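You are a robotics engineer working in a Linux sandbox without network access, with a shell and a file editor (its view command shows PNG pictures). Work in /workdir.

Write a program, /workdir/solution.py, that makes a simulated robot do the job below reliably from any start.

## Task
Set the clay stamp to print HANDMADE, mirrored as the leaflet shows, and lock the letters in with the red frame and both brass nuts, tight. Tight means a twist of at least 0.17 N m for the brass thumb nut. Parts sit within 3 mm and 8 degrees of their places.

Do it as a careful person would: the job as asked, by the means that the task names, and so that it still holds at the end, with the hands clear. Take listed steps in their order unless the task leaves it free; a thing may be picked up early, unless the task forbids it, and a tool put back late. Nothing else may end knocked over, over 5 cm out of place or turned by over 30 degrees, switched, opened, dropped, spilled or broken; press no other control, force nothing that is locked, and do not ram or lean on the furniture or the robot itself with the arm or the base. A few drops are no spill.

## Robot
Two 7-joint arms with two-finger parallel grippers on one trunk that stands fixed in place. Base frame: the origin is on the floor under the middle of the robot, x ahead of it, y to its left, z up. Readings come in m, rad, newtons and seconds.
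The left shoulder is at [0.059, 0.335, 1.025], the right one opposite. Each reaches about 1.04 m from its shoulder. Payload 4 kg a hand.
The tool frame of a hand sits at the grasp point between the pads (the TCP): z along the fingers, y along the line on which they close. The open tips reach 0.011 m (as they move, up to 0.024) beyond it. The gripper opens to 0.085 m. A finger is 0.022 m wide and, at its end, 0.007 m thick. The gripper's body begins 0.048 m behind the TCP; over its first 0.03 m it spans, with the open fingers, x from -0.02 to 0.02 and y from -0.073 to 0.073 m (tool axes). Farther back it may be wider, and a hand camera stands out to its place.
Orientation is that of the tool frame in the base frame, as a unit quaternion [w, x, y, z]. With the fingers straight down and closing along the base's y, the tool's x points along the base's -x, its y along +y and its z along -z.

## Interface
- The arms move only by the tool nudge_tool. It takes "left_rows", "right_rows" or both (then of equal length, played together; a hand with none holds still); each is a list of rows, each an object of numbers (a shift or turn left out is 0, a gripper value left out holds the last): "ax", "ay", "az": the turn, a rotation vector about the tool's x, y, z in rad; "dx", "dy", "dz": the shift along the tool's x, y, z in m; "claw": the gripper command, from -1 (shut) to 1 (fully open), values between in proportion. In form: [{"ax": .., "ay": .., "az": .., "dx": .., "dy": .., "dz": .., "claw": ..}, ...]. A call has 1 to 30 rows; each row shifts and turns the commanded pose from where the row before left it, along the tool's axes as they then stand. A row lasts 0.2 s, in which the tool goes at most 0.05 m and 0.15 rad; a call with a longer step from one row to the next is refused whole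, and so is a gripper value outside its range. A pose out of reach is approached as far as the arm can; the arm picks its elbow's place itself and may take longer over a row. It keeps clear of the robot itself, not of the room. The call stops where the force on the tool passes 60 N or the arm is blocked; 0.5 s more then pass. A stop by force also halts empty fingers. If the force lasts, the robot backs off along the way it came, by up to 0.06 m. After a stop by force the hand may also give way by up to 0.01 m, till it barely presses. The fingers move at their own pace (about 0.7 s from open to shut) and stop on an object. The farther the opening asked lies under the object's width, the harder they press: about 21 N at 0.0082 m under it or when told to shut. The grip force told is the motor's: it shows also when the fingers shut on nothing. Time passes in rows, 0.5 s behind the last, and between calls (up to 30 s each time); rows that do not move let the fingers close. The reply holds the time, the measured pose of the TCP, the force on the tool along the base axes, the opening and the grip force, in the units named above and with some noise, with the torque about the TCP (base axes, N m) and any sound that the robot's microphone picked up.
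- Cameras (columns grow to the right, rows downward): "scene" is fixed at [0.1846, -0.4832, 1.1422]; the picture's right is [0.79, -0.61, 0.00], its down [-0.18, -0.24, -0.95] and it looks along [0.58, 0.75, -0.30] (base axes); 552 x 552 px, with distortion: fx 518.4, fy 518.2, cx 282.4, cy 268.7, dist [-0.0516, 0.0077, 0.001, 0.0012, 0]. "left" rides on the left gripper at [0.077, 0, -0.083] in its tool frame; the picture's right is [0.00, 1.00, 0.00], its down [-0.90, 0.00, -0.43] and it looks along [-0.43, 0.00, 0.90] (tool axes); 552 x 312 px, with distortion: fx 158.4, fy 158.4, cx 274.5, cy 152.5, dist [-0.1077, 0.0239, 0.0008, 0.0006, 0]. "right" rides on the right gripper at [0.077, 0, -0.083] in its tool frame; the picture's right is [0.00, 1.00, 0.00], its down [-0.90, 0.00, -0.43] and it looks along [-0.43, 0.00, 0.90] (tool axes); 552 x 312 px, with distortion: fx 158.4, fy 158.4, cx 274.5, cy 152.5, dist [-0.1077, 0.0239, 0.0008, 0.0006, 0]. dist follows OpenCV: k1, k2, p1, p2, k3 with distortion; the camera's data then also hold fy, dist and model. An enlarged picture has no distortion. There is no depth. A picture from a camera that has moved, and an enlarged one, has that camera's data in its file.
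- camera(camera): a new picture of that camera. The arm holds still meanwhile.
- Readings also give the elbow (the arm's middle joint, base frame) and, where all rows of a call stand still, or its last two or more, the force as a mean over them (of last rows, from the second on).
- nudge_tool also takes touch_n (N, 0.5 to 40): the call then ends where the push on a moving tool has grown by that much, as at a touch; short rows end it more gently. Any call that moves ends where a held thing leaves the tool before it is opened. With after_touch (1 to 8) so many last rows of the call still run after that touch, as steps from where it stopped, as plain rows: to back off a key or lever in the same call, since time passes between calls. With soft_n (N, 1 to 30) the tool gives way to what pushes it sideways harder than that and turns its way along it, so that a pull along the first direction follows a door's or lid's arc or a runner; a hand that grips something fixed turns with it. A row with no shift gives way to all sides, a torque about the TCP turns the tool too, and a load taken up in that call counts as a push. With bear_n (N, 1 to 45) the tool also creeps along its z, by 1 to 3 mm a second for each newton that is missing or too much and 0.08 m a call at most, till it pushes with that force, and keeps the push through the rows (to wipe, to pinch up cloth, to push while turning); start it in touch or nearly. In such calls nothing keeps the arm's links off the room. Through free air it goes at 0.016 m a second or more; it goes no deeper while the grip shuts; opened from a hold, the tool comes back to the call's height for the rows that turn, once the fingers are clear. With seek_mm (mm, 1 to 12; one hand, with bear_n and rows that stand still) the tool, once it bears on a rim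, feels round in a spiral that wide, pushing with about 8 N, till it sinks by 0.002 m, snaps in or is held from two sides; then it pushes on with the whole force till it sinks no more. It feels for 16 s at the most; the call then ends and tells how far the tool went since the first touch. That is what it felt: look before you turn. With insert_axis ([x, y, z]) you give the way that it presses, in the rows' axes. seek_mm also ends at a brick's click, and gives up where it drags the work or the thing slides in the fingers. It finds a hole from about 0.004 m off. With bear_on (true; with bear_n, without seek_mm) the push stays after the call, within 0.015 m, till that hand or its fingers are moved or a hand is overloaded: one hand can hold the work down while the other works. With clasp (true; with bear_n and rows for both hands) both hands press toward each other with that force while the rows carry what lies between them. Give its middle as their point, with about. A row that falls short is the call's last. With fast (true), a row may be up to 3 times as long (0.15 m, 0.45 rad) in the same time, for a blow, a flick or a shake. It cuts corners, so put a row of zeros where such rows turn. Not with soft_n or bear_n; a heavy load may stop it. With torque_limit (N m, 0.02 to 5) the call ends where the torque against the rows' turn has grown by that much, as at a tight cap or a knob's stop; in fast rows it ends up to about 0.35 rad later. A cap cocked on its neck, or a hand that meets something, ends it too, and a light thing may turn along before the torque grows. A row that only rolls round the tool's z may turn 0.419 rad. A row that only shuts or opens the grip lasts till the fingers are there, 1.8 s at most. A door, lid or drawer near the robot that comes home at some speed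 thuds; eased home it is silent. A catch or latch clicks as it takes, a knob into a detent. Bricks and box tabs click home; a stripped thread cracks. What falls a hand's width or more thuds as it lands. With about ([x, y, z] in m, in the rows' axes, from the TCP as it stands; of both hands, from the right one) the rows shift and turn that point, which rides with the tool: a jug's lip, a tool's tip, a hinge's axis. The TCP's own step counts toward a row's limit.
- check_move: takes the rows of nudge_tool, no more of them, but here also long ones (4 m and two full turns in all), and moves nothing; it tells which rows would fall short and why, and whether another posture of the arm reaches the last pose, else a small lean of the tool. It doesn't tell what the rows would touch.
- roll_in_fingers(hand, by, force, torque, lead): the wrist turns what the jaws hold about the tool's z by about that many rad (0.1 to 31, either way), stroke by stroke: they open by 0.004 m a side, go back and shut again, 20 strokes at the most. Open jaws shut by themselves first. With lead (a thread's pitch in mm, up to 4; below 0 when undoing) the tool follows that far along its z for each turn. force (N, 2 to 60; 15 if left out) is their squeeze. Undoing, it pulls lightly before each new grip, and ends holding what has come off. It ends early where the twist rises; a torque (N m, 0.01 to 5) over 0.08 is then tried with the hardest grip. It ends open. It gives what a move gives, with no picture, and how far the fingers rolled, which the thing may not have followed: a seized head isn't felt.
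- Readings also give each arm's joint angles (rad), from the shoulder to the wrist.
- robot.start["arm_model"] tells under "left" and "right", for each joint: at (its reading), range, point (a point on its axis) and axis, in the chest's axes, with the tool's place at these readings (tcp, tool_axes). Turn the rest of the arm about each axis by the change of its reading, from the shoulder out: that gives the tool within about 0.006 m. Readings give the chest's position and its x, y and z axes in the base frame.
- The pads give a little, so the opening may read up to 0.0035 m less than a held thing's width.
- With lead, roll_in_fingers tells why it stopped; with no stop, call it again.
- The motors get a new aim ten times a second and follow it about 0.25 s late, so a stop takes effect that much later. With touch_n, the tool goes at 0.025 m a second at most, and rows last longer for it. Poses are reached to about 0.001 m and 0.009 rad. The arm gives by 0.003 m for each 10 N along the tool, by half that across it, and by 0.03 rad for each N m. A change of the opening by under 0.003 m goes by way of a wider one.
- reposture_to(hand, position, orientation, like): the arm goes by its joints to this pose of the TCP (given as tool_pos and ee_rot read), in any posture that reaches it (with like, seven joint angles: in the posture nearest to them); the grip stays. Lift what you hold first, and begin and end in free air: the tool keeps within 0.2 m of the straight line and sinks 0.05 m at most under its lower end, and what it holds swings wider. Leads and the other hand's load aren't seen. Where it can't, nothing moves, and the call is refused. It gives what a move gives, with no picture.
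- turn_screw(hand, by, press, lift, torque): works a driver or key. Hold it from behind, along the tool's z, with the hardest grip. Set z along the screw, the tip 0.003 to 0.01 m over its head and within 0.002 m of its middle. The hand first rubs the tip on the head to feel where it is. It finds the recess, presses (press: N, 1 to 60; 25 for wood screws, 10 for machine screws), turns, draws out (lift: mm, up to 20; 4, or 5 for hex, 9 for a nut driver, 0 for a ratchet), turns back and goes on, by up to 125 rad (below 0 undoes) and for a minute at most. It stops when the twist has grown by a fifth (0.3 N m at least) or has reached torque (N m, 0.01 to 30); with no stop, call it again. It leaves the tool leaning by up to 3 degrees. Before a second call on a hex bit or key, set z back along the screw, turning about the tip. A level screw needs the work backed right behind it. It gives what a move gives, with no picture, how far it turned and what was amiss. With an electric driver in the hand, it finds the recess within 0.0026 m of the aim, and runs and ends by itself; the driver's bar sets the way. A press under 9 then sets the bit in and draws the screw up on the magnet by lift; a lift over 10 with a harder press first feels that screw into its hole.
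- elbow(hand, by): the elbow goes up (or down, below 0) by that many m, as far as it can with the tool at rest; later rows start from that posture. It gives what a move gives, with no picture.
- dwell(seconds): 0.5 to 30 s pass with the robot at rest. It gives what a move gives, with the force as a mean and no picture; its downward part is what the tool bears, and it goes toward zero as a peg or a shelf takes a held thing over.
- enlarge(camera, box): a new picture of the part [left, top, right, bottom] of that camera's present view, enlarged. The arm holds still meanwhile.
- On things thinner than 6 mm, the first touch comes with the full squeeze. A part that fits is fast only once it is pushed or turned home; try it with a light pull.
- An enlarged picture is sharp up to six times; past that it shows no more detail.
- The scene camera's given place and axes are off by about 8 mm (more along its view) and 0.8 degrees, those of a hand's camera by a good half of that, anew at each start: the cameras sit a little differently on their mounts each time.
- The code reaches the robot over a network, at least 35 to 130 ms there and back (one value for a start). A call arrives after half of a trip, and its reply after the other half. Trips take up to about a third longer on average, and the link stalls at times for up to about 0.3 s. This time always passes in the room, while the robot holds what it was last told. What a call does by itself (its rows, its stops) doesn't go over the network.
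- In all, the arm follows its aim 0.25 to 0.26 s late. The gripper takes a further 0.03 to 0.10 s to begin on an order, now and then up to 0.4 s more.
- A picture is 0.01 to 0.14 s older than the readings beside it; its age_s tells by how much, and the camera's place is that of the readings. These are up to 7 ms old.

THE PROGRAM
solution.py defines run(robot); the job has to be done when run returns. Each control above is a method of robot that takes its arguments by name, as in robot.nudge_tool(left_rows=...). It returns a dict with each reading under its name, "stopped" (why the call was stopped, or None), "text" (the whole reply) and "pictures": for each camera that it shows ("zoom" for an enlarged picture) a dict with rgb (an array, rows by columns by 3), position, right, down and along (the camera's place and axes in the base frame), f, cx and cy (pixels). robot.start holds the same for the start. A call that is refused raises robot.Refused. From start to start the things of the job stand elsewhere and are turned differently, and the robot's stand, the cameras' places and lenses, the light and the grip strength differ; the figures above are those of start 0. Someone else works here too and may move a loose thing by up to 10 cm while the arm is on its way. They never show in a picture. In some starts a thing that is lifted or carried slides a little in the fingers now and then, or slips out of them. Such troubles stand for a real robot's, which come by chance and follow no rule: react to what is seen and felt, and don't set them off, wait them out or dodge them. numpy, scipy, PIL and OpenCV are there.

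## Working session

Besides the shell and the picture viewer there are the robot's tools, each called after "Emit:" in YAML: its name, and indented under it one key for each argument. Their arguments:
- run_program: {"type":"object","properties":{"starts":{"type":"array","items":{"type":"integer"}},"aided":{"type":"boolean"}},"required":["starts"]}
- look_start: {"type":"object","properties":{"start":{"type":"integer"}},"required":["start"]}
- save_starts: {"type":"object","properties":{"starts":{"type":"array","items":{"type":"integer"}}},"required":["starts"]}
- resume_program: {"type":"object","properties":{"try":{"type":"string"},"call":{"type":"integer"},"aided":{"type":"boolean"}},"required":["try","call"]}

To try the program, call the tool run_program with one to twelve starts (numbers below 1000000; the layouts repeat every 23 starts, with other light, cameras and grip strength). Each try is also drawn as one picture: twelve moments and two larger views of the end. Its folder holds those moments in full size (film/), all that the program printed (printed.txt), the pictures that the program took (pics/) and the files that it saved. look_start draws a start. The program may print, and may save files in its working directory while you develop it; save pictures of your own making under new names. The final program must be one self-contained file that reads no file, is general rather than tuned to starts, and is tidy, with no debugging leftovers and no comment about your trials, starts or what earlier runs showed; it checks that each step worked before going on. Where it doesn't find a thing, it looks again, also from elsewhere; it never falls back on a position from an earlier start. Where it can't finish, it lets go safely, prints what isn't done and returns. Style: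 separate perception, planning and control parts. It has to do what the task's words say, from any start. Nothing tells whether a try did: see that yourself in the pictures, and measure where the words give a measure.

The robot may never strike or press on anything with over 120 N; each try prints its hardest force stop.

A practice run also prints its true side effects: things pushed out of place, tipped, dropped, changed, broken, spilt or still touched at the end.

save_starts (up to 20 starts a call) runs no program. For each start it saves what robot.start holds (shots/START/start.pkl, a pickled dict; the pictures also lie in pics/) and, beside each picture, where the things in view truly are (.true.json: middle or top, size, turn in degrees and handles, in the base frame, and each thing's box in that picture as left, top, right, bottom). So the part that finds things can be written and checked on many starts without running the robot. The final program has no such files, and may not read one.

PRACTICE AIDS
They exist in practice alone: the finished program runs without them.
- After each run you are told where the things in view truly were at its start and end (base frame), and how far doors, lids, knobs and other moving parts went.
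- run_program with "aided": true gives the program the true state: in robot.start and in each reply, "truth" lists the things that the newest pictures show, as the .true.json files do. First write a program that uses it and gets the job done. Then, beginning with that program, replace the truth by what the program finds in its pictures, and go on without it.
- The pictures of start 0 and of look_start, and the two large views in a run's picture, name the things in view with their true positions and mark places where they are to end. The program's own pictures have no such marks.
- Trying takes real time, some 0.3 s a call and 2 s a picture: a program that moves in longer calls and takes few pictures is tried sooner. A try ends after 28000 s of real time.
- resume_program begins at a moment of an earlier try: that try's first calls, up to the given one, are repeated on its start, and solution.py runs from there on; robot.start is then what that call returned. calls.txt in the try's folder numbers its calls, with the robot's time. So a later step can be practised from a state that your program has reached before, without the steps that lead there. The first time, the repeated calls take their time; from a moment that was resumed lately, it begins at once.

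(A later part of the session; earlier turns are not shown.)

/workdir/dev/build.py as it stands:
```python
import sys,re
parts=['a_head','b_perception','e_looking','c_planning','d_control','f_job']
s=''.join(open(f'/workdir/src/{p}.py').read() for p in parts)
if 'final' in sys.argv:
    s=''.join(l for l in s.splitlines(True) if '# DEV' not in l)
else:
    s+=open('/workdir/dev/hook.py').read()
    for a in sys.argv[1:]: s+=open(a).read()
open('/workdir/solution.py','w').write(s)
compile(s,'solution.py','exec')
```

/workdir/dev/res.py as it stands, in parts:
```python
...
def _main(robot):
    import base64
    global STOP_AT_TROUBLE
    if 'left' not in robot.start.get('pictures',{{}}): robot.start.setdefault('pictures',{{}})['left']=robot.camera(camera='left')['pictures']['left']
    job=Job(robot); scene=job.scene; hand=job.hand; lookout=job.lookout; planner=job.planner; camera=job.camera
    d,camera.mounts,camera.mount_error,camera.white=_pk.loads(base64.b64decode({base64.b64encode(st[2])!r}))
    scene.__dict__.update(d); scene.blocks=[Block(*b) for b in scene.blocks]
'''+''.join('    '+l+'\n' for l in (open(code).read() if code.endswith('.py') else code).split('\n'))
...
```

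Emit:
run_program:
  starts: [100,101,102,103,104,105,106,107,108,109,110,111]
  aided: true

```text
start 100: the program crashed; ended at 84 s after 55 calls; force stops 0; side effects: none; picture: runs/040_start100/film.png
truly, at the start (base frame, m): type holder middle [0.753, 0.129, 0.755], turned -84.0 degrees; letter h block middle [0.581, 0.125, 0.76], turned -85.0 degrees; letter a block middle [0.579, 0.175, 0.76], turned -92.0 degrees; letter n block middle [0.638, 0.227, 0.76], turned -86.0 degrees; letter d block middle [0.584, 0.025, 0.76], turned 96.0 degrees; letter m block middle [0.642, 0.077, 0.76], turned -90.0 degrees; letter a block middle [0.644, 0.027, 0.76], turned -83.0 degrees; letter d block middle [0.639, 0.177, 0.76], turned 89.0 degrees; letter e block middle [0.582, 0.075, 0.76], turned -91.0 degrees; clamp frame middle [0.837, 0.201, 0.756], turned -91.0 degrees; brass thumb nut middle [0.674, 0.304, 0.746], turned -99.0 degrees; brass thumb nut middle [0.737, -0.082, 0.746], turned -103.0 degrees; brush carton middle [0.64, -0.218, 0.749], turned -2.0 degrees; letter t block middle [0.578, 0.225, 0.76], turned -93.0 degrees; letter k block middle [0.641, 0.127, 0.76], turned -84.0 degrees; type tray middle [0.611, 0.126, 0.745], turned -88.0 degrees
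truly, at the end (base frame, m): type holder middle [0.753, 0.129, 0.755], turned -84.0 degrees; letter h block middle [0.581, 0.125, 0.76], turned -85.0 degrees; letter a block middle [0.579, 0.175, 0.76], turned -92.0 degrees; letter n block middle [0.638, 0.227, 0.76], turned -86.0 degrees; letter d block middle [0.584, 0.025, 0.76], turned 96.0 degrees; letter m block middle [0.642, 0.077, 0.76], turned -90.0 degrees; letter a block middle [0.644, 0.027, 0.76], turned -83.0 degrees; letter d block middle [0.639, 0.177, 0.76], turned 89.0 degrees; letter e block middle [0.582, 0.075, 0.76], turned -91.0 degrees; clamp frame middle [0.837, 0.201, 0.756], turned -91.0 degrees; brass thumb nut middle [0.674, 0.304, 0.746], turned -99.0 degrees; brass thumb nut middle [0.737, -0.082, 0.746], turned -103.0 degrees; letter k block middle [0.641, 0.127, 0.76], turned -84.0 degrees; type tray middle [0.611, 0.126, 0.745], turned -88.0 degrees; letter t block middle [0.578, 0.225, 0.76], turned -93.0 degrees; frame rest middle [0.837, 0.201, 0.747], turned -91.0 degrees
Traceback (most recent call last):
  File "solution.py", line 2116, in run
    if _JOB: _state(_JOB[0],'end')
             ~~~~~~^^^^^^^^^^^^^^^
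  File "solution.py", line 2101, in _state
    _STATES.append((name,self.hand.reading['time_s'],_pk.dumps((self.scene.__dict__|{'blocks':[tuple(b) for b in self.scene.blocks]},self.camera.mounts,self.camera.mount_error,self.camera.white))))
                                                     ~~~~~~~~~^^^^^^^^^^^^^^^^^^^^^^^^^^^^^^^^^^^^^^^^^^^^^^^^^^^^^^^^^^^^^^^^^^^^^^^^^^^^^^^^^^^^^^^^^^^^^^^^^^^^^^^^^^^^^^^^^^^^^^^^^^^^^^^^^^^^^
_pickle.PicklingError: Can't pickle <class '<run_path>.Block'>: import of module '<run_path>' failed

start 101: the program crashed; ended at 89 s after 55 calls; force stops 0; side effects: none; picture: runs/040_start101/film.png
truly, at the start (base frame, m): type holder middle [0.751, 0.113, 0.755], turned -82.0 degrees; letter h block middle [0.57, 0.107, 0.76], turned -85.0 degrees; letter a block middle [0.568, 0.157, 0.76], turned -92.0 degrees; letter n block middle [0.626, 0.209, 0.76], turned -86.0 degrees; letter d block middle [0.574, 0.007, 0.76], turned 96.0 degrees; letter m block middle [0.632, 0.059, 0.76], turned -90.0 degrees; letter a block middle [0.634, 0.009, 0.76], turned -83.0 degrees; letter d block middle [0.628, 0.159, 0.76], turned 89.0 degrees; letter e block middle [0.572, 0.057, 0.76], turned -91.0 degrees; clamp frame middle [0.854, 0.105, 0.756], turned -82.0 degrees; brass thumb nut middle [0.65, 0.291, 0.746], turned -103.0 degrees; brass thumb nut middle [0.72, -0.122, 0.746], turned -68.0 degrees; letter t block middle [0.567, 0.207, 0.76], turned -93.0 degrees; brush carton middle [0.64, -0.218, 0.749], turned -2.0 degrees; letter k block middle [0.63, 0.109, 0.76], turned -84.0 degrees; type tray middle [0.6, 0.108, 0.745], turned -88.0 degrees
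truly, at the end (base frame, m): type holder middle [0.751, 0.113, 0.755], turned -82.0 degrees; letter h block middle [0.57, 0.107, 0.76], turned -85.0 degrees; letter a block middle [0.568, 0.157, 0.76], turned -92.0 degrees; letter n block middle [0.626, 0.209, 0.76], turned -86.0 degrees; letter d block middle [0.574, 0.007, 0.76], turned 96.0 degrees; letter m block middle [0.632, 0.059, 0.76], turned -90.0 degrees; letter a block middle [0.634, 0.009, 0.76], turned -83.0 degrees; letter d block middle [0.628, 0.159, 0.76], turned 89.0 degrees; letter e block middle [0.572, 0.057, 0.76], turned -91.0 degrees; clamp frame middle [0.854, 0.105, 0.756], turned -82.0 degrees; brass thumb nut middle [0.65, 0.291, 0.746], turned -103.0 degrees; brass thumb nut middle [0.72, -0.122, 0.746], turned -68.0 degrees; letter k block middle [0.63, 0.109, 0.76], turned -84.0 degrees; type tray middle [0.6, 0.108, 0.745], turned -88.0 degrees; frame rest middle [0.854, 0.105, 0.747], turned -82.0 degrees; letter t block middle [0.567, 0.207, 0.76], turned -93.0 degrees
Traceback (most recent call last):
  File "solution.py", line 2116, in run
    if _JOB: _state(_JOB[0],'end')
             ~~~~~~^^^^^^^^^^^^^^^
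  File "solution.py", line 2101, in _state
    _STATES.append((name,self.hand.reading['time_s'],_pk.dumps((self.scene.__dict__|{'blocks':[tuple(b) for b in self.scene.blocks]},self.camera.mounts,self.camera.mount_error,self.camera.white))))
                                                     ~~~~~~~~~^^^^^^^^^^^^^^^^^^^^^^^^^^^^^^^^^^^^^^^^^^^^^^^^^^^^^^^^^^^^^^^^^^^^^^^^^^^^^^^^^^^^^^^^^^^^^^^^^^^^^^^^^^^^^^^^^^^^^^^^^^^^^^^^^^^^^
_pickle.PicklingError: Can't pickle <class '<run_path>.Block'>: import of module '<run_path>' failed

start 102: the program crashed; ended at 84 s after 53 calls; force stops 0; side effects: none; picture: runs/040_start102/film.png
truly, at the start (base frame, m): type holder middle [0.738, 0.138, 0.755], turned -84.0 degrees; letter h block middle [0.571, 0.107, 0.76], turned -84.0 degrees; letter a block middle [0.568, 0.157, 0.76], turned -91.0 degrees; letter n block middle [0.626, 0.21, 0.76], turned -85.0 degrees; letter d block middle [0.575, 0.007, 0.76], turned 97.0 degrees; letter m block middle [0.633, 0.06, 0.76], turned -89.0 degrees; letter a block middle [0.635, 0.01, 0.76], turned -82.0 degrees; letter d block middle [0.628, 0.16, 0.76], turned 90.0 degrees; letter e block middle [0.573, 0.057, 0.76], turned -90.0 degrees; clamp frame middle [0.856, 0.139, 0.756], turned -104.0 degrees; brass thumb nut middle [0.754, 0.309, 0.746], turned -108.0 degrees; brass thumb nut middle [0.7, -0.105, 0.746], turned -117.0 degrees; brush carton middle [0.64, -0.218, 0.749], turned -2.0 degrees; letter t block middle [0.566, 0.207, 0.76], turned -92.0 degrees; brown mailer left inner wall middle [0.647, -0.314, 0.741], turned to 0.0 degrees (shut 90.0, open 0.0); brown mailer left wall top middle [0.647, -0.343, 0.741], turned to 0.0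 degrees (shut 90.0, open 0.0)
truly, at the end (base frame, m): type holder middle [0.738, 0.138, 0.755], turned -84.0 degrees; letter h block middle [0.571, 0.107, 0.76], turned -84.0 degrees; letter a block middle [0.568, 0.157, 0.76], turned -91.0 degrees; letter n block middle [0.626, 0.21, 0.76], turned -85.0 degrees; letter d block middle [0.575, 0.007, 0.76], turned 97.0 degrees; letter m block middle [0.633, 0.06, 0.76], turned -89.0 degrees; letter a block middle [0.635, 0.01, 0.76], turned -82.0 degrees; letter d block middle [0.628, 0.16, 0.76], turned 90.0 degrees; letter e block middle [0.573, 0.057, 0.76], turned -90.0 degrees; clamp frame middle [0.856, 0.139, 0.756], turned -104.0 degrees; brass thumb nut middle [0.754, 0.309, 0.746], turned -108.0 degrees; brass thumb nut middle [0.7, -0.105, 0.746], turned -117.0 degrees; letter k block middle [0.63, 0.11, 0.76], turned -83.0 degrees; type tray middle [0.601, 0.108, 0.745], turned -87.0 degrees; frame rest middle [0.856, 0.139, 0.747], turned -104.0 degrees; letter t block middle [0.566, 0.207, 0.76], turned -92.0 degrees
truly, parts that move: brown mailer left inner wall turns from 90 (shut) to 0 (open) degrees: 0 at the start, 0 to 0 on the way, 0 at the end; brown mailer left wall top turns from 90 (shut) to 0 (open) degrees: 0 at the start, 0 to 0 on the way, 0 at the end
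Traceback (most recent call last):
  File "solution.py", line 2116, in run
    if _JOB: _state(_JOB[0],'end')
             ~~~~~~^^^^^^^^^^^^^^^
  File "solution.py", line 2101, in _state
    _STATES.append((name,self.hand.reading['time_s'],_pk.dumps((self.scene.__dict__|{'blocks':[tuple(b) for b in self.scene.blocks]},self.camera.mounts,self.camera.mount_error,self.camera.white))))
                                                     ~~~~~~~~~^^^^^^^^^^^^^^^^^^^^^^^^^^^^^^^^^^^^^^^^^^^^^^^^^^^^^^^^^^^^^^^^^^^^^^^^^^^^^^^^^^^^^^^^^^^^^^^^^^^^^^^^^^^^^^^^^^^^^^^^^^^^^^^^^^^^^
_pickle.PicklingError: Can't pickle <class '<run_path>.Block'>: import of module '<run_path>' failed

start 103: the program crashed; ended at 75 s after 55 calls; force stops 0; side effects: none; picture: runs/040_start103/film.png
truly, at the start (base frame, m): type holder middle [0.747, 0.116, 0.755], turned -96.0 degrees; letter h block middle [0.575, 0.018, 0.76], turned -92.0 degrees; letter a block middle [0.58, 0.067, 0.76], turned -99.0 degrees; letter n block middle [0.644, 0.112, 0.76], turned -93.0 degrees; letter d block middle [0.567, -0.082, 0.76], turned 89.0 degrees; letter m block middle [0.631, -0.037, 0.76], turned -97.0 degrees; letter a block middle [0.627, -0.087, 0.76], turned -90.0 degrees; letter d block middle [0.639, 0.063, 0.76], turned 82.0 degrees; letter e block middle [0.571, -0.032, 0.76], turned -98.0 degrees; clamp frame middle [0.857, 0.082, 0.756], turned -89.0 degrees; brass thumb nut middle [0.734, 0.307, 0.746], turned -111.0 degrees; brass thumb nut middle [0.739, -0.108, 0.746], turned -73.0 degrees; letter t block middle [0.584, 0.117, 0.76], turned -100.0 degrees; brush carton middle [0.64, -0.218, 0.749], turned -2.0 degrees; brown mailer left inner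 wall middle [0.647, -0.314, 0.741], turned to 0.0 degrees (shut 90.0, open 0.0); letter k block middle [0.635, 0.013, 0.76], turned -91.0 degrees
truly, at the end (base frame, m): type holder middle [0.747, 0.116, 0.755], turned -96.0 degrees; letter h block middle [0.575, 0.018, 0.76], turned -92.0 degrees; letter a block middle [0.58, 0.067, 0.76], turned -99.0 degrees; letter n block middle [0.644, 0.112, 0.76], turned -93.0 degrees; letter d block middle [0.567, -0.082, 0.76], turned 89.0 degrees; letter m block middle [0.631, -0.037, 0.76], turned -97.0 degrees; letter a block middle [0.627, -0.087, 0.76], turned -90.0 degrees; letter d block middle [0.639, 0.063, 0.76], turned 82.0 degrees; letter e block middle [0.571, -0.032, 0.76], turned -98.0 degrees; clamp frame middle [0.857, 0.082, 0.756], turned -89.0 degrees; brass thumb nut middle [0.734, 0.307, 0.746], turned -111.0 degrees; brass thumb nut middle [0.739, -0.108, 0.746], turned -73.0 degrees; letter k block middle [0.635, 0.013, 0.76], turned -91.0 degrees; letter t block middle [0.584, 0.117, 0.76], turned -100.0 degrees; type tray middle [0.605, 0.015, 0.745], turned -95.0 degrees; frame rest middle [0.857, 0.082, 0.747], turned -89.0 degrees
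truly, parts that move: brown mailer left inner wall turns from 90 (shut) to 0 (open) degrees: 0 at the start, 0 to 0 on the way, 0 at the end
Traceback (most recent call last):
  File "solution.py", line 2116, in run
    if _JOB: _state(_JOB[0],'end')
             ~~~~~~^^^^^^^^^^^^^^^
  File "solution.py", line 2101, in _state
    _STATES.append((name,self.hand.reading['time_s'],_pk.dumps((self.scene.__dict__|{'blocks':[tuple(b) for b in self.scene.blocks]},self.camera.mounts,self.camera.mount_error,self.camera.white))))
                                                     ~~~~~~~~~^^^^^^^^^^^^^^^^^^^^^^^^^^^^^^^^^^^^^^^^^^^^^^^^^^^^^^^^^^^^^^^^^^^^^^^^^^^^^^^^^^^^^^^^^^^^^^^^^^^^^^^^^^^^^^^^^^^^^^^^^^^^^^^^^^^^^
_pickle.PicklingError: Can't pickle <class '<run_path>.Block'>: import of module '<run_path>' failed

start 104: the program crashed; ended at 76 s after 55 calls; force stops 0; side effects: none; picture: runs/040_start104/film.png
truly, at the start (base frame, m): type holder middle [0.734, 0.116, 0.755], turned -87.0 degrees; letter h block middle [0.564, 0.133, 0.76], turned -91.0 degrees; letter a block middle [0.567, 0.183, 0.76], turned -98.0 degrees; letter n block middle [0.631, 0.229, 0.76], turned -92.0 degrees; letter d block middle [0.557, 0.033, 0.76], turned 90.0 degrees; letter m block middle [0.62, 0.079, 0.76], turned -96.0 degrees; letter a block middle [0.617, 0.029, 0.76], turned -89.0 degrees; letter d block middle [0.627, 0.179, 0.76], turned 83.0 degrees; letter e block middle [0.561, 0.083, 0.76], turned -97.0 degrees; clamp frame middle [0.824, 0.11, 0.756], turned -96.0 degrees; brass thumb nut middle [0.745, 0.317, 0.746], turned -93.0 degrees; brass thumb nut middle [0.815, -0.052, 0.746], turned -84.0 degrees; brush carton middle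 [0.64, -0.218, 0.749], turned -2.0 degrees; letter t block middle [0.571, 0.233, 0.76], turned -99.0 degrees; letter k block middle [0.624, 0.129, 0.76], turned -90.0 degrees; type tray middle [0.594, 0.131, 0.745], turned -94.0 degrees
truly, at the end (base frame, m): type holder middle [0.734, 0.116, 0.755], turned -87.0 degrees; letter h block middle [0.564, 0.133, 0.76], turned -91.0 degrees; letter a block middle [0.567, 0.183, 0.76], turned -98.0 degrees; letter n block middle [0.631, 0.229, 0.76], turned -92.0 degrees; letter d block middle [0.557, 0.033, 0.76], turned 90.0 degrees; letter m block middle [0.62, 0.079, 0.76], turned -96.0 degrees; letter a block middle [0.617, 0.029, 0.76], turned -89.0 degrees; letter d block middle [0.627, 0.179, 0.76], turned 83.0 degrees; letter e block middle [0.561, 0.083, 0.76], turned -97.0 degrees; clamp frame middle [0.824, 0.11, 0.756], turned -96.0 degrees; brass thumb nut middle [0.745, 0.317, 0.746], turned -93.0 degrees; brass thumb nut middle [0.815, -0.052, 0.746], turned -84.0 degrees; letter k block middle [0.624, 0.129, 0.76], turned -90.0 degrees; frame rest middle [0.824, 0.11, 0.747], turned -96.0 degrees; type tray middle [0.594, 0.131, 0.745], turned -94.0 degrees; letter t block middle [0.571, 0.233, 0.76], turned -99.0 degrees
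Traceback (most recent call last):
  File "solution.py", line 2116, in run
    if _JOB: _state(_JOB[0],'end')
             ~~~~~~^^^^^^^^^^^^^^^
  File "solution.py", line 2101, in _state
    _STATES.append((name,self.hand.reading['time_s'],_pk.dumps((self.scene.__dict__|{'blocks':[tuple(b) for b in self.scene.blocks]},self.camera.mounts,self.camera.mount_error,self.camera.white))))
                                                     ~~~~~~~~~^^^^^^^^^^^^^^^^^^^^^^^^^^^^^^^^^^^^^^^^^^^^^^^^^^^^^^^^^^^^^^^^^^^^^^^^^^^^^^^^^^^^^^^^^^^^^^^^^^^^^^^^^^^^^^^^^^^^^^^^^^^^^^^^^^^^^
_pickle.PicklingError: Can't pickle <class '<run_path>.Block'>: import of module '<run_path>' failed

start 105: the program crashed; ended at 92 s after 55 calls; force stops 0; side effects: none; picture: runs/040_start105/film.png
truly, at the start (base frame, m): type holder middle [0.759, 0.132, 0.755], turned -92.0 degrees; letter h block middle [0.571, 0.118, 0.76], turned -94.0 degrees; letter a block middle [0.577, 0.167, 0.76], turned -101.0 degrees; letter n block middle [0.642, 0.21, 0.76], turned -95.0 degrees; letter d block middle [0.559, 0.018, 0.76], turned 87.0 degrees; letter m block middle [0.625, 0.061, 0.76], turned -99.0 degrees; letter a block middle [0.619, 0.011, 0.76], turned -92.0 degrees; letter d block middle [0.636, 0.16, 0.76], turned 80.0 degrees; letter e block middle [0.565, 0.068, 0.76], turned -100.0 degrees; clamp frame middle [0.837, 0.053, 0.756], turned -91.0 degrees; brass thumb nut middle [0.635, 0.3, 0.746], turned -121.0 degrees; brass thumb nut middle [0.724, -0.048, 0.746], turned -96.0 degrees; letter t block middle [0.582, 0.217, 0.76], turned -102.0 degrees; brush carton middle [0.64, -0.218, 0.749], turned -2.0 degrees; letter k block middle [0.63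, 0.111, 0.76], turned -93.0 degrees; type tray middle [0.601, 0.114, 0.745], turned -97.0 degrees
truly, at the end (base frame, m): type holder middle [0.759, 0.132, 0.755], turned -92.0 degrees; letter h block middle [0.571, 0.118, 0.76], turned -94.0 degrees; letter a block middle [0.577, 0.167, 0.76], turned -101.0 degrees; letter n block middle [0.642, 0.21, 0.76], turned -95.0 degrees; letter d block middle [0.559, 0.018, 0.76], turned 87.0 degrees; letter m block middle [0.625, 0.061, 0.76], turned -99.0 degrees; letter a block middle [0.619, 0.011, 0.76], turned -92.0 degrees; letter d block middle [0.636, 0.16, 0.76], turned 80.0 degrees; letter e block middle [0.565, 0.068, 0.76], turned -100.0 degrees; clamp frame middle [0.837, 0.053, 0.756], turned -91.0 degrees; brass thumb nut middle [0.635, 0.3, 0.746], turned -121.0 degrees; brass thumb nut middle [0.724, -0.048, 0.746], turned -96.0 degrees; letter k block middle [0.63, 0.111, 0.76], turned -93.0 degrees; type tray middle [0.601, 0.114, 0.745], turned -97.0 degrees; frame rest middle [0.837, 0.053, 0.747], turned -91.0 degrees; letter t block middle [0.582, 0.217, 0.76], turned -102.0 degrees
Traceback (most recent call last):
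  File "solution.py", line 2116, in run
    if _JOB: _state(_JOB[0],'end')
             ~~~~~~^^^^^^^^^^^^^^^
  File "solution.py", line 2101, in _state
    _STATES.append((name,self.hand.reading['time_s'],_pk.dumps((self.scene.__dict__|{'blocks':[tuple(b) for b in self.scene.blocks]},self.camera.mounts,self.camera.mount_error,self.camera.white))))
                                                     ~~~~~~~~~^^^^^^^^^^^^^^^^^^^^^^^^^^^^^^^^^^^^^^^^^^^^^^^^^^^^^^^^^^^^^^^^^^^^^^^^^^^^^^^^^^^^^^^^^^^^^^^^^^^^^^^^^^^^^^^^^^^^^^^^^^^^^^^^^^^^^
_pickle.PicklingError: Can't pickle <class '<run_path>.Block'>: import of module '<run_path>' failed

start 106: the program crashed; ended at 77 s after 55 calls; force stops 0; side effects: none; picture: runs/040_start106/film.png
truly, at the start (base frame, m): type holder middle [0.74, 0.081, 0.755], turned -93.0 degrees; letter h block middle [0.563, 0.147, 0.76], turned -84.0 degrees; letter a block middle [0.561, 0.197, 0.76], turned -91.0 degrees; letter n block middle [0.619, 0.25, 0.76], turned -85.0 degrees; letter d block middle [0.568, 0.048, 0.76], turned 97.0 degrees; letter m block middle [0.626, 0.1, 0.76], turned -89.0 degrees; letter a block middle [0.628, 0.05, 0.76], turned -82.0 degrees; letter d block middle [0.621, 0.2, 0.76], turned 90.0 degrees; letter e block middle [0.566, 0.097, 0.76], turned -90.0 degrees; clamp frame middle [0.85, 0.139, 0.756], turned -109.0 degrees; brass thumb nut middle [0.757, 0.294, 0.746], turned -94.0 degrees; brass thumb nut middle [0.665, -0.096, 0.746], turned -124.0 degrees; letter t block middle [0.559, 0.247, 0.76], turned -92.0 degrees; letter k block middle [0.623, 0.15, 0.76], turned -83.0 degrees; type tray middle [0.593, 0.149, 0.745], turned -87.0 degrees; brush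 carton middle [0.64, -0.218, 0.749], turned -2.0 degrees
truly, at the end (base frame, m): type holder middle [0.74, 0.081, 0.755], turned -93.0 degrees; letter h block middle [0.563, 0.147, 0.76], turned -84.0 degrees; letter a block middle [0.561, 0.197, 0.76], turned -91.0 degrees; letter n block middle [0.619, 0.25, 0.76], turned -85.0 degrees; letter d block middle [0.568, 0.048, 0.76], turned 97.0 degrees; letter m block middle [0.626, 0.1, 0.76], turned -89.0 degrees; letter a block middle [0.628, 0.05, 0.76], turned -82.0 degrees; letter d block middle [0.621, 0.2, 0.76], turned 90.0 degrees; letter e block middle [0.566, 0.097, 0.76], turned -90.0 degrees; clamp frame middle [0.85, 0.139, 0.756], turned -109.0 degrees; brass thumb nut middle [0.757, 0.294, 0.746], turned -94.0 degrees; brass thumb nut middle [0.665, -0.096, 0.746], turned -124.0 degrees; letter k block middle [0.623, 0.15, 0.76], turned -83.0 degrees; type tray middle [0.593, 0.149, 0.745], turned -87.0 degrees; frame rest middle [0.85, 0.139, 0.747], turned -109.0 degrees; letter t block middle [0.559, 0.247, 0.76], turned -92.0 degrees
Traceback (most recent call last):
  File "solution.py", line 2116, in run
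    if _JOB: _state(_JOB[0],'end')
             ~~~~~~^^^^^^^^^^^^^^^
  File "solution.py", line 2101, in _state
    _STATES.append((name,self.hand.reading['time_s'],_pk.dumps((self.scene.__dict__|{'blocks':[tuple(b) for b in self.scene.blocks]},self.camera.mounts,self.camera.mount_error,self.camera.white))))
                                                     ~~~~~~~~~^^^^^^^^^^^^^^^^^^^^^^^^^^^^^^^^^^^^^^^^^^^^^^^^^^^^^^^^^^^^^^^^^^^^^^^^^^^^^^^^^^^^^^^^^^^^^^^^^^^^^^^^^^^^^^^^^^^^^^^^^^^^^^^^^^^^^
_pickle.PicklingError: Can't pickle <class '<run_path>.Block'>: import of module '<run_path>' failed

start 107: the program crashed; ended at 73 s after 53 calls; force stops 0; side effects: none; picture: runs/040_start107/film.png
truly, at the start (base frame, m): type holder middle [0.751, 0.127, 0.755], turned -89.0 degrees; letter h block middle [0.573, 0.105, 0.76], turned -85.0 degrees; letter a block middle [0.571, 0.155, 0.76], turned -92.0 degrees; letter n block middle [0.629, 0.207, 0.76], turned -86.0 degrees; letter d block middle [0.577, 0.005, 0.76], turned 96.0 degrees; letter m block middle [0.635, 0.057, 0.76], turned -90.0 degrees; letter a block middle [0.637, 0.007, 0.76], turned -83.0 degrees; letter d block middle [0.631, 0.157, 0.76], turned 89.0 degrees; letter e block middle [0.575, 0.055, 0.76], turned -91.0 degrees; clamp frame middle [0.837, 0.142, 0.756], turned -97.0 degrees; brass thumb nut middle [0.609, 0.286, 0.746], turned -95.0 degrees; brass thumb nut middle [0.666, -0.076, 0.746], turned -124.0 degrees; brush carton middle [0.64, -0.218, 0.749], turned -2.0 degrees; letter t block middle [0.569, 0.205, 0.76], turned -93.0 degrees; letter k block middle [0.633, 0.107, 0.76], turned -84.0 degrees; type tray middle [0.603, 0.106, 0.745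], turned -88.0 degrees
truly, at the end (base frame, m): type holder middle [0.751, 0.127, 0.755], turned -89.0 degrees; letter h block middle [0.573, 0.105, 0.76], turned -85.0 degrees; letter a block middle [0.571, 0.155, 0.76], turned -92.0 degrees; letter n block middle [0.629, 0.207, 0.76], turned -86.0 degrees; letter d block middle [0.577, 0.005, 0.76], turned 96.0 degrees; letter m block middle [0.635, 0.057, 0.76], turned -90.0 degrees; letter a block middle [0.637, 0.007, 0.76], turned -83.0 degrees; letter d block middle [0.631, 0.157, 0.76], turned 89.0 degrees; letter e block middle [0.575, 0.055, 0.76], turned -91.0 degrees; clamp frame middle [0.837, 0.142, 0.756], turned -97.0 degrees; brass thumb nut middle [0.609, 0.286, 0.746], turned -95.0 degrees; brass thumb nut middle [0.666, -0.076, 0.746], turned -124.0 degrees; letter k block middle [0.633, 0.107, 0.76], turned -84.0 degrees; type tray middle [0.603, 0.106, 0.745], turned -88.0 degrees; frame rest middle [0.837, 0.142, 0.747], turned -97.0 degrees; letter t block middle [0.569, 0.205, 0.76], turned -93.0 degrees
Traceback (most recent call last):
  File "solution.py", line 2116, in run
    if _JOB: _state(_JOB[0],'end')
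             ~~~~~~^^^^^^^^^^^^^^^
  File "solution.py", line 2101, in _state
    _STATES.append((name,self.hand.reading['time_s'],_pk.dumps((self.scene.__dict__|{'blocks':[tuple(b) for b in self.scene.blocks]},self.camera.mounts,self.camera.mount_error,self.camera.white))))
                                                     ~~~~~~~~~^^^^^^^^^^^^^^^^^^^^^^^^^^^^^^^^^^^^^^^^^^^^^^^^^^^^^^^^^^^^^^^^^^^^^^^^^^^^^^^^^^^^^^^^^^^^^^^^^^^^^^^^^^^^^^^^^^^^^^^^^^^^^^^^^^^^^
_pickle.PicklingError: Can't pickle <class '<run_path>.Block'>: import of module '<run_path>' failed

start 108: the program crashed; ended at 73 s after 53 calls; force stops 0; side effects: none; picture: runs/040_start108/film.png
truly, at the start (base frame, m): type holder middle [0.742, 0.125, 0.755], turned -92.0 degrees; letter h block middle [0.582, 0.081, 0.76], turned -93.0 degrees; letter a block middle [0.587, 0.131, 0.76], turned -100.0 degrees; letter n block middle [0.651, 0.174, 0.76], turned -94.0 degrees; letter d block middle [0.571, -0.019, 0.76], turned 88.0 degrees; letter m block middle [0.636, 0.025, 0.76], turned -98.0 degrees; letter a block middle [0.631, -0.025, 0.76], turned -91.0 degrees; letter d block middle [0.646, 0.125, 0.76], turned 81.0 degrees; letter e block middle [0.577, 0.031, 0.76], turned -99.0 degrees; clamp frame middle [0.832, 0.191, 0.756], turned -96.0 degrees; brass thumb nut middle [0.757, 0.304, 0.746], turned -97.0 degrees; brass thumb nut middle [0.694, -0.121, 0.746], turned -104.0 degrees; letter t block middle [0.592, 0.18, 0.76], turned -101.0 degrees; type tray middle [0.611, 0.078, 0.745], turned -96.0 degrees; letter k block middle [0.641, 0.075, 0.76], turned -92.0 degrees; brush carton middle [0.64, -0.218, 0.749], turned -2.0 degrees
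truly, at the end (base frame, m): type holder middle [0.742, 0.125, 0.755], turned -92.0 degrees; letter h block middle [0.582, 0.081, 0.76], turned -93.0 degrees; letter a block middle [0.587, 0.131, 0.76], turned -100.0 degrees; letter n block middle [0.651, 0.174, 0.76], turned -94.0 degrees; letter d block middle [0.571, -0.019, 0.76], turned 88.0 degrees; letter m block middle [0.636, 0.025, 0.76], turned -98.0 degrees; letter a block middle [0.631, -0.025, 0.76], turned -91.0 degrees; letter d block middle [0.646, 0.125, 0.76], turned 81.0 degrees; letter e block middle [0.577, 0.031, 0.76], turned -99.0 degrees; clamp frame middle [0.832, 0.191, 0.756], turned -96.0 degrees; brass thumb nut middle [0.757, 0.304, 0.746], turned -97.0 degrees; brass thumb nut middle [0.694, -0.121, 0.746], turned -104.0 degrees; letter k block middle [0.641, 0.075, 0.76], turned -92.0 degrees; type tray middle [0.611, 0.078, 0.745], turned -96.0 degrees; letter t block middle [0.592, 0.18, 0.76], turned -101.0 degrees; frame rest middle [0.832, 0.191, 0.747], turned -96.0 degrees
Traceback (most recent call last):
  File "solution.py", line 2116, in run
    if _JOB: _state(_JOB[0],'end')
             ~~~~~~^^^^^^^^^^^^^^^
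  File "solution.py", line 2101, in _state
    _STATES.append((name,self.hand.reading['time_s'],_pk.dumps((self.scene.__dict__|{'blocks':[tuple(b) for b in self.scene.blocks]},self.camera.mounts,self.camera.mount_error,self.camera.white))))
                                                     ~~~~~~~~~^^^^^^^^^^^^^^^^^^^^^^^^^^^^^^^^^^^^^^^^^^^^^^^^^^^^^^^^^^^^^^^^^^^^^^^^^^^^^^^^^^^^^^^^^^^^^^^^^^^^^^^^^^^^^^^^^^^^^^^^^^^^^^^^^^^^^
_pickle.PicklingError: Can't pickle <class '<run_path>.Block'>: import of module '<run_path>' failed

start 109: the program crashed; ended at 72 s after 53 calls; force stops 0; side effects: none; picture: runs/040_start109/film.png
truly, at the start (base frame, m): type holder middle [0.734, 0.106, 0.755], turned -94.0 degrees; letter h block middle [0.568, 0.096, 0.76], turned -83.0 degrees; letter a block middle [0.564, 0.146, 0.76], turned -90.0 degrees; letter n block middle [0.62, 0.2, 0.76], turned -84.0 degrees; letter d block middle [0.575, -0.004, 0.76], turned 98.0 degrees; letter m block middle [0.631, 0.05, 0.76], turned -88.0 degrees; letter a block middle [0.635, 0.001, 0.76], turned -81.0 degrees; letter d block middle [0.624, 0.15, 0.76], turned 91.0 degrees; letter e block middle [0.571, 0.046, 0.76], turned -89.0 degrees; clamp frame middle [0.834, 0.052, 0.756], turned -83.0 degrees; brass thumb nut middle [0.649, 0.295, 0.746], turned -62.0 degrees; brass thumb nut middle [0.722, -0.13, 0.746], turned -84.0 degrees; letter t block middle [0.56, 0.196, 0.76], turned -91.0 degrees; letter k block middle [0.627, 0.1, 0.76], turned -82.0 degrees; type tray middle [0.597, 0.098, 0.745], turned -86.0 degrees; brush carton middle [0.64, -0.218, 0.749], turned -2.0 degrees
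truly, at the end (base frame, m): type holder middle [0.734, 0.106, 0.755], turned -94.0 degrees; letter h block middle [0.568, 0.096, 0.76], turned -83.0 degrees; letter a block middle [0.564, 0.146, 0.76], turned -90.0 degrees; letter n block middle [0.62, 0.2, 0.76], turned -84.0 degrees; letter d block middle [0.575, -0.004, 0.76], turned 98.0 degrees; letter m block middle [0.631, 0.05, 0.76], turned -88.0 degrees; letter a block middle [0.635, 0.001, 0.76], turned -81.0 degrees; letter d block middle [0.624, 0.15, 0.76], turned 91.0 degrees; letter e block middle [0.571, 0.046, 0.76], turned -89.0 degrees; clamp frame middle [0.834, 0.052, 0.756], turned -83.0 degrees; brass thumb nut middle [0.649, 0.295, 0.746], turned -62.0 degrees; brass thumb nut middle [0.722, -0.13, 0.746], turned -84.0 degrees; letter k block middle [0.627, 0.1, 0.76], turned -82.0 degrees; type tray middle [0.597, 0.098, 0.745], turned -86.0 degrees; frame rest middle [0.834, 0.052, 0.747], turned -83.0 degrees; letter t block middle [0.56, 0.196, 0.76], turned -91.0 degrees
Traceback (most recent call last):
  File "solution.py", line 2116, in run
    if _JOB: _state(_JOB[0],'end')
             ~~~~~~^^^^^^^^^^^^^^^
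  File "solution.py", line 2101, in _state
    _STATES.append((name,self.hand.reading['time_s'],_pk.dumps((self.scene.__dict__|{'blocks':[tuple(b) for b in self.scene.blocks]},self.camera.mounts,self.camera.mount_error,self.camera.white))))
                                                     ~~~~~~~~~^^^^^^^^^^^^^^^^^^^^^^^^^^^^^^^^^^^^^^^^^^^^^^^^^^^^^^^^^^^^^^^^^^^^^^^^^^^^^^^^^^^^^^^^^^^^^^^^^^^^^^^^^^^^^^^^^^^^^^^^^^^^^^^^^^^^^
_pickle.PicklingError: Can't pickle <class '<run_path>.Block'>: import of module '<run_path>' failed

start 110: the program crashed; ended at 80 s after 56 calls; force stops 0; side effects: none; picture: runs/040_start110/film.png
truly, at the start (base frame, m): type holder middle [0.745, 0.093, 0.755], turned -92.0 degrees; letter h block middle [0.58, 0.126, 0.76], turned -93.0 degrees; letter a block middle [0.585, 0.176, 0.76], turned -100.0 degrees; letter n block middle [0.65, 0.22, 0.76], turned -94.0 degrees; letter d block middle [0.57, 0.027, 0.76], turned 88.0 degrees; letter m block middle [0.635, 0.07, 0.76], turned -98.0 degrees; letter a block middle [0.629, 0.021, 0.76], turned -91.0 degrees; letter d block middle [0.645, 0.17, 0.76], turned 81.0 degrees; letter e block middle [0.575, 0.076, 0.76], turned -99.0 degrees; clamp frame middle [0.845, 0.111, 0.756], turned -93.0 degrees; brass thumb nut middle [0.754, 0.314, 0.746], turned -94.0 degrees; brass thumb nut middle [0.644, -0.069, 0.746], turned -79.0 degrees; brush carton middle [0.64, -0.218, 0.749], turned -2.0 degrees; letter t block middle [0.59, 0.226, 0.76], turned -101.0 degrees; brown mailer left inner wall middle [0.647, -0.314, 0.741], turned to 0.0 degrees (shut 90.0, open 0.0); type tray middle [0.61, 0.123, 0.745], turned -96.0 degrees
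truly, at the end (base frame, m): type holder middle [0.745, 0.093, 0.755], turned -92.0 degrees; letter h block middle [0.58, 0.126, 0.76], turned -93.0 degrees; letter a block middle [0.585, 0.176, 0.76], turned -100.0 degrees; letter n block middle [0.65, 0.22, 0.76], turned -94.0 degrees; letter d block middle [0.57, 0.027, 0.76], turned 88.0 degrees; letter m block middle [0.635, 0.07, 0.76], turned -98.0 degrees; letter a block middle [0.629, 0.021, 0.76], turned -91.0 degrees; letter d block middle [0.645, 0.17, 0.76], turned 81.0 degrees; letter e block middle [0.575, 0.076, 0.76], turned -99.0 degrees; clamp frame middle [0.845, 0.111, 0.756], turned -93.0 degrees; brass thumb nut middle [0.754, 0.314, 0.746], turned -94.0 degrees; brass thumb nut middle [0.644, -0.069, 0.746], turned -79.0 degrees; letter k block middle [0.64, 0.12, 0.76], turned -92.0 degrees; type tray middle [0.61, 0.123, 0.745], turned -96.0 degrees; frame rest middle [0.845, 0.111, 0.747], turned -93.0 degrees; letter t block middle [0.59, 0.226, 0.76], turned -101.0 degrees
truly, parts that move: brown mailer left inner wall turns from 90 (shut) to 0 (open) degrees: 0 at the start, 0 to 0 on the way, 0 at the end
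Traceback (most recent call last):
  File "solution.py", line 2116, in run
    if _JOB: _state(_JOB[0],'end')
             ~~~~~~^^^^^^^^^^^^^^^
  File "solution.py", line 2101, in _state
    _STATES.append((name,self.hand.reading['time_s'],_pk.dumps((self.scene.__dict__|{'blocks':[tuple(b) for b in self.scene.blocks]},self.camera.mounts,self.camera.mount_error,self.camera.white))))
                                                     ~~~~~~~~~^^^^^^^^^^^^^^^^^^^^^^^^^^^^^^^^^^^^^^^^^^^^^^^^^^^^^^^^^^^^^^^^^^^^^^^^^^^^^^^^^^^^^^^^^^^^^^^^^^^^^^^^^^^^^^^^^^^^^^^^^^^^^^^^^^^^^
_pickle.PicklingError: Can't pickle <class '<run_path>.Block'>: import of module '<run_path>' failed

start 111: the program crashed; ended at 87 s after 55 calls; force stops 0; side effects: none; picture: runs/040_start111/film.png
truly, at the start (base frame, m): type holder middle [0.725, 0.122, 0.755], turned -92.0 degrees; letter h block middle [0.566, 0.126, 0.76], turned -88.0 degrees; letter a block middle [0.567, 0.176, 0.76], turned -95.0 degrees; letter n block middle [0.628, 0.225, 0.76], turned -89.0 degrees; letter d block middle [0.563, 0.026, 0.76], turned 93.0 degrees; letter m block middle [0.624, 0.075, 0.76], turned -93.0 degrees; letter a block middle [0.623, 0.025, 0.76], turned -86.0 degrees; letter d block middle [0.627, 0.175, 0.76], turned 86.0 degrees; letter e block middle [0.564, 0.076, 0.76], turned -94.0 degrees; clamp frame middle [0.863, 0.112, 0.756], turned -58.0 degrees; brass thumb nut middle [0.746, 0.314, 0.746], turned -79.0 degrees; brass thumb nut middle [0.774, -0.089, 0.746], turned -94.0 degrees; brush carton middle [0.64, -0.218, 0.749], turned -2.0 degrees; letter t block middle [0.568, 0.226, 0.76], turned -96.0 degrees; brown mailer left inner wall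 middle [0.647, -0.314, 0.741], turned to 0.0 degrees (shut 90.0, open 0.0); brown mailer left wall top middle [0.647, -0.342, 0.741], turned to 0.0 degrees (shut 90.0, open 0.0)
truly, at the end (base frame, m): type holder middle [0.725, 0.122, 0.755], turned -92.0 degrees; letter h block middle [0.566, 0.126, 0.76], turned -88.0 degrees; letter a block middle [0.567, 0.176, 0.76], turned -95.0 degrees; letter n block middle [0.628, 0.225, 0.76], turned -89.0 degrees; letter d block middle [0.563, 0.026, 0.76], turned 93.0 degrees; letter m block middle [0.624, 0.075, 0.76], turned -93.0 degrees; letter a block middle [0.623, 0.025, 0.76], turned -86.0 degrees; letter d block middle [0.627, 0.175, 0.76], turned 86.0 degrees; letter e block middle [0.564, 0.076, 0.76], turned -94.0 degrees; clamp frame middle [0.863, 0.112, 0.756], turned -58.0 degrees; brass thumb nut middle [0.746, 0.314, 0.746], turned -79.0 degrees; brass thumb nut middle [0.774, -0.089, 0.746], turned -94.0 degrees; letter k block middle [0.626, 0.125, 0.76], turned -87.0 degrees; type tray middle [0.596, 0.125, 0.745], turned -91.0 degrees; frame rest middle [0.863, 0.112, 0.747], turned -58.0 degrees; letter t block middle [0.568, 0.226, 0.76], turned -96.0 degrees
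truly, parts that move: brown mailer left inner wall turns from 90 (shut) to 0 (open) degrees: 0 at the start, 0 to 0 on the way, 0 at the end; brown mailer left wall top turns from 90 (shut) to 0 (open) degrees: 0 at the start, 0 to 0 on the way, 0 at the end
Traceback (most recent call last):
  File "solution.py", line 2116, in run
    if _JOB: _state(_JOB[0],'end')
             ~~~~~~^^^^^^^^^^^^^^^
  File "solution.py", line 2101, in _state
    _STATES.append((name,self.hand.reading['time_s'],_pk.dumps((self.scene.__dict__|{'blocks':[tuple(b) for b in self.scene.blocks]},self.camera.mounts,self.camera.mount_error,self.camera.white))))
                                                     ~~~~~~~~~^^^^^^^^^^^^^^^^^^^^^^^^^^^^^^^^^^^^^^^^^^^^^^^^^^^^^^^^^^^^^^^^^^^^^^^^^^^^^^^^^^^^^^^^^^^^^^^^^^^^^^^^^^^^^^^^^^^^^^^^^^^^^^^^^^^^^
_pickle.PicklingError: Can't pickle <class '<run_path>.Block'>: import of module '<run_path>' failed
```

```bash
cd /workdir && rm -rf runs/040_start1* && sed -i "s/{'blocks':\[tuple(b) for b in self.scene.blocks\]}/{'blocks':[tuple(b) for b in self.scene.blocks],'spares':[tuple(b) for b in self.scene.spares]}/" dev/hook.py && sed -i "s/scene.blocks=\[Block(\*b) for b in scene.blocks\]/scene.blocks=[Block(*b) for b in scene.blocks]; scene.spares=[Block(*b) for b in scene.spares]/" dev/res.py && grep -c spares dev/hook.py dev/res.py && python3 dev/build.py dev/stress_frame.py && python3 -m py_compile solution.py
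```

```text
dev/hook.py:1
dev/res.py:1
```

Emit:
run_program:
  starts: [103]
  aided: true

```text
start 103: the program ran to its end; ended at 813 s after 531 calls; force stops 0; side effects: none; picture: runs/041_start103/film.png
truly, at the start (base frame, m): type holder middle [0.747, 0.116, 0.755], turned -96.0 degrees; letter h block middle [0.575, 0.018, 0.76], turned -92.0 degrees; letter a block middle [0.58, 0.067, 0.76], turned -99.0 degrees; letter n block middle [0.644, 0.112, 0.76], turned -93.0 degrees; letter d block middle [0.567, -0.082, 0.76], turned 89.0 degrees; letter m block middle [0.631, -0.037, 0.76], turned -97.0 degrees; letter a block middle [0.627, -0.087, 0.76], turned -90.0 degrees; letter d block middle [0.639, 0.063, 0.76], turned 82.0 degrees; letter e block middle [0.571, -0.032, 0.76], turned -98.0 degrees; clamp frame middle [0.857, 0.082, 0.756], turned -89.0 degrees; brass thumb nut middle [0.734, 0.307, 0.746], turned -111.0 degrees; brass thumb nut middle [0.739, -0.108, 0.746], turned -73.0 degrees; letter t block middle [0.584, 0.117, 0.76], turned -100.0 degrees; brush carton middle [0.64, -0.218, 0.749], turned -2.0 degrees; brown mailer left inner wall middle [0.647, -0.314, 0.741], turned to 0.0 degrees (shut 90.0, open 0.0); letter k block middle [0.635, 0.013, 0.76], turned -91.0 degrees
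truly, at the end (base frame, m): type holder middle [0.747, 0.116, 0.755], turned -96.0 degrees; letter h block middle [0.74, 0.05, 0.763], turned -96.0 degrees; letter a block middle [0.75, 0.145, 0.763], turned -96.0 degrees; letter n block middle [0.744, 0.087, 0.763], turned -96.0 degrees; letter d block middle [0.746, 0.107, 0.763], turned -96.0 degrees; letter m block middle [0.748, 0.125, 0.763], turned -96.0 degrees; letter a block middle [0.742, 0.069, 0.763], turned -96.0 degrees; letter d block middle [0.752, 0.163, 0.763], turned -96.0 degrees; letter e block middle [0.754, 0.182, 0.763], turned -96.0 degrees; clamp frame middle [0.715, 0.103, 0.752], turned -96.0 degrees; brass thumb nut middle [0.734, 0.307, 0.746], turned -111.0 degrees; brass thumb nut middle [0.739, -0.108, 0.746], turned -73.0 degrees; letter t block middle [0.584, 0.117, 0.76], turned -100.0 degrees; letter k block middle [0.635, 0.013, 0.76], turned -91.0 degrees; type tray middle [0.605, 0.015, 0.745], turned -95.0 degrees; frame rest middle [0.858, 0.082, 0.747], turned -89.0 degrees
truly, parts that move: brown mailer left inner wall turns from 90 (shut) to 0 (open) degrees: 0 at the start, 0 to 0 on the way, 0 at the end
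#0 k1 f0.29 frame [0.779, 0.055, 0.77] yaw -69.0 tilt 20  | #1 k2 f0.94 frame [0.715, 0.103, 0.752] yaw -96.0 tilt 28  | recover1: there is no way to grip the frame | recover1: there is no way to grip the frame | recover1: there is no way to grip the frame | recover1: there is no way to grip the frame | recover1: there is no way to grip the frame | recover1: there is no way to grip the frame | recover1: there is no way to grip the frame | FAILED frame [0.715, 0.103, 0.752] yaw -96.0 tilt 28  elbow 0.4568
```

```bash
cd /workdir && ls && ls runs | tail -20 && wc -l src/*.py && md5sum final_a.py solution.py && diff -r src src_ctx8b
```

```text
__pycache__
dev
final_a.py
pics
runs
shots
solution.py
src
src_ctx4a
src_ctx5a
src_ctx6a
src_ctx6b
src_ctx6c
src_ctx7a
src_ctx8a
src_ctx8b
start0
032_start43
033_start33
034_start33
035_start40
036_start40
037_start40
038_start40
039_start44
039_start45
039_start46
039_start47
039_start48
039_start49
039_start50
039_start51
039_start52
039_start53
039_start54
039_start55
041_start103
   161 src/a_head.py
   523 src/b_perception.py
   327 src/c_planning.py
   216 src/d_control.py
   392 src/e_looking.py
   455 src/f_job.py
  2074 total
ad4d987d79e07789f8e4f6a1ba98b248  final_a.py
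3eaddd00ae32cb1cb5829b7123d00926  solution.py
diff -r src/c_planning.py src_ctx8b/c_planning.py
11c11
<         self.blocks, self.spares, self.nuts, self.failed_tips = [], [], [], []
---
>         self.blocks, self.nuts, self.failed_tips = [], [], []
102,105d101
< 
< 
< def lies_level(p, size, height, tolerance):
<     return np.abs(slab_points(p, size)[:, 2] - height).max() < tolerance
diff -r src/e_looking.py src_ctx8b/e_looking.py
127d126
<         scene.spares = [block for block in scene.blocks if block.letter not in WORD]
305c304
<         if scene.frame is None or not lies_level(scene.frame, FRAME_SIZE, seat[2, 3], 2.5 * MM):
---
>         if scene.frame is None or abs(scene.frame[2, 3] - seat[2, 3]) > 2 * MM or tilt_of(scene.frame) > DEG:
diff -r src/f_job.py src_ctx8b/f_job.py
29c29
<         self.load, self.mishap = None, False
---
>         self.load = None
164c164,166
<     def move_block(self, block, goal):
---
>     def set_aside(self, block):
>         """Stands a block on a free spot of the tray, turned as it will be needed."""
>         goal = self.planner.free_spots(place_of(block.pose))[0]
173,176d174
<     def set_aside(self, block):
<         """Stands a block on a free spot of the tray, turned as it will be needed."""
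<         self.move_block(block, self.planner.free_spots(place_of(block.pose))[0])
< 
244c242
<             if lies_level(frame, FRAME_SIZE, frame[2, 3], 1.5 * MM):
---
>             if tilt_of(frame) < 1.5 * DEG:
397,409d394
<     def tidy_up(self, again):
<         """Puts spare blocks that a fallen part has upset back as they stood."""
<         if not self.mishap:
<             return
<         self.lookout.survey_tray()
<         self.stand_up_blocks()
<         for spare in self.scene.spares:
<             block = self.lookout.find_block(spare.letter)
<             if not alike(block.pose, spare.pose, 0.03, 20 * DEG):
<                 self.move_block(block, spare.pose)
<                 if self.lookout.inspect_block(spare) is None:
<                     raise Trouble(f"the spare letter {spare.letter} is not back in its place")
< 
432d416
<                 self.mishap |= self.load is not None
439c423
<         return [("survey", self.prepare), *letters, ("frame", self.fit_frame), *nuts, ("tidying", self.tidy_up)]
---
>         return [("survey", self.prepare), *letters, ("frame", self.fit_frame), *nuts]
```

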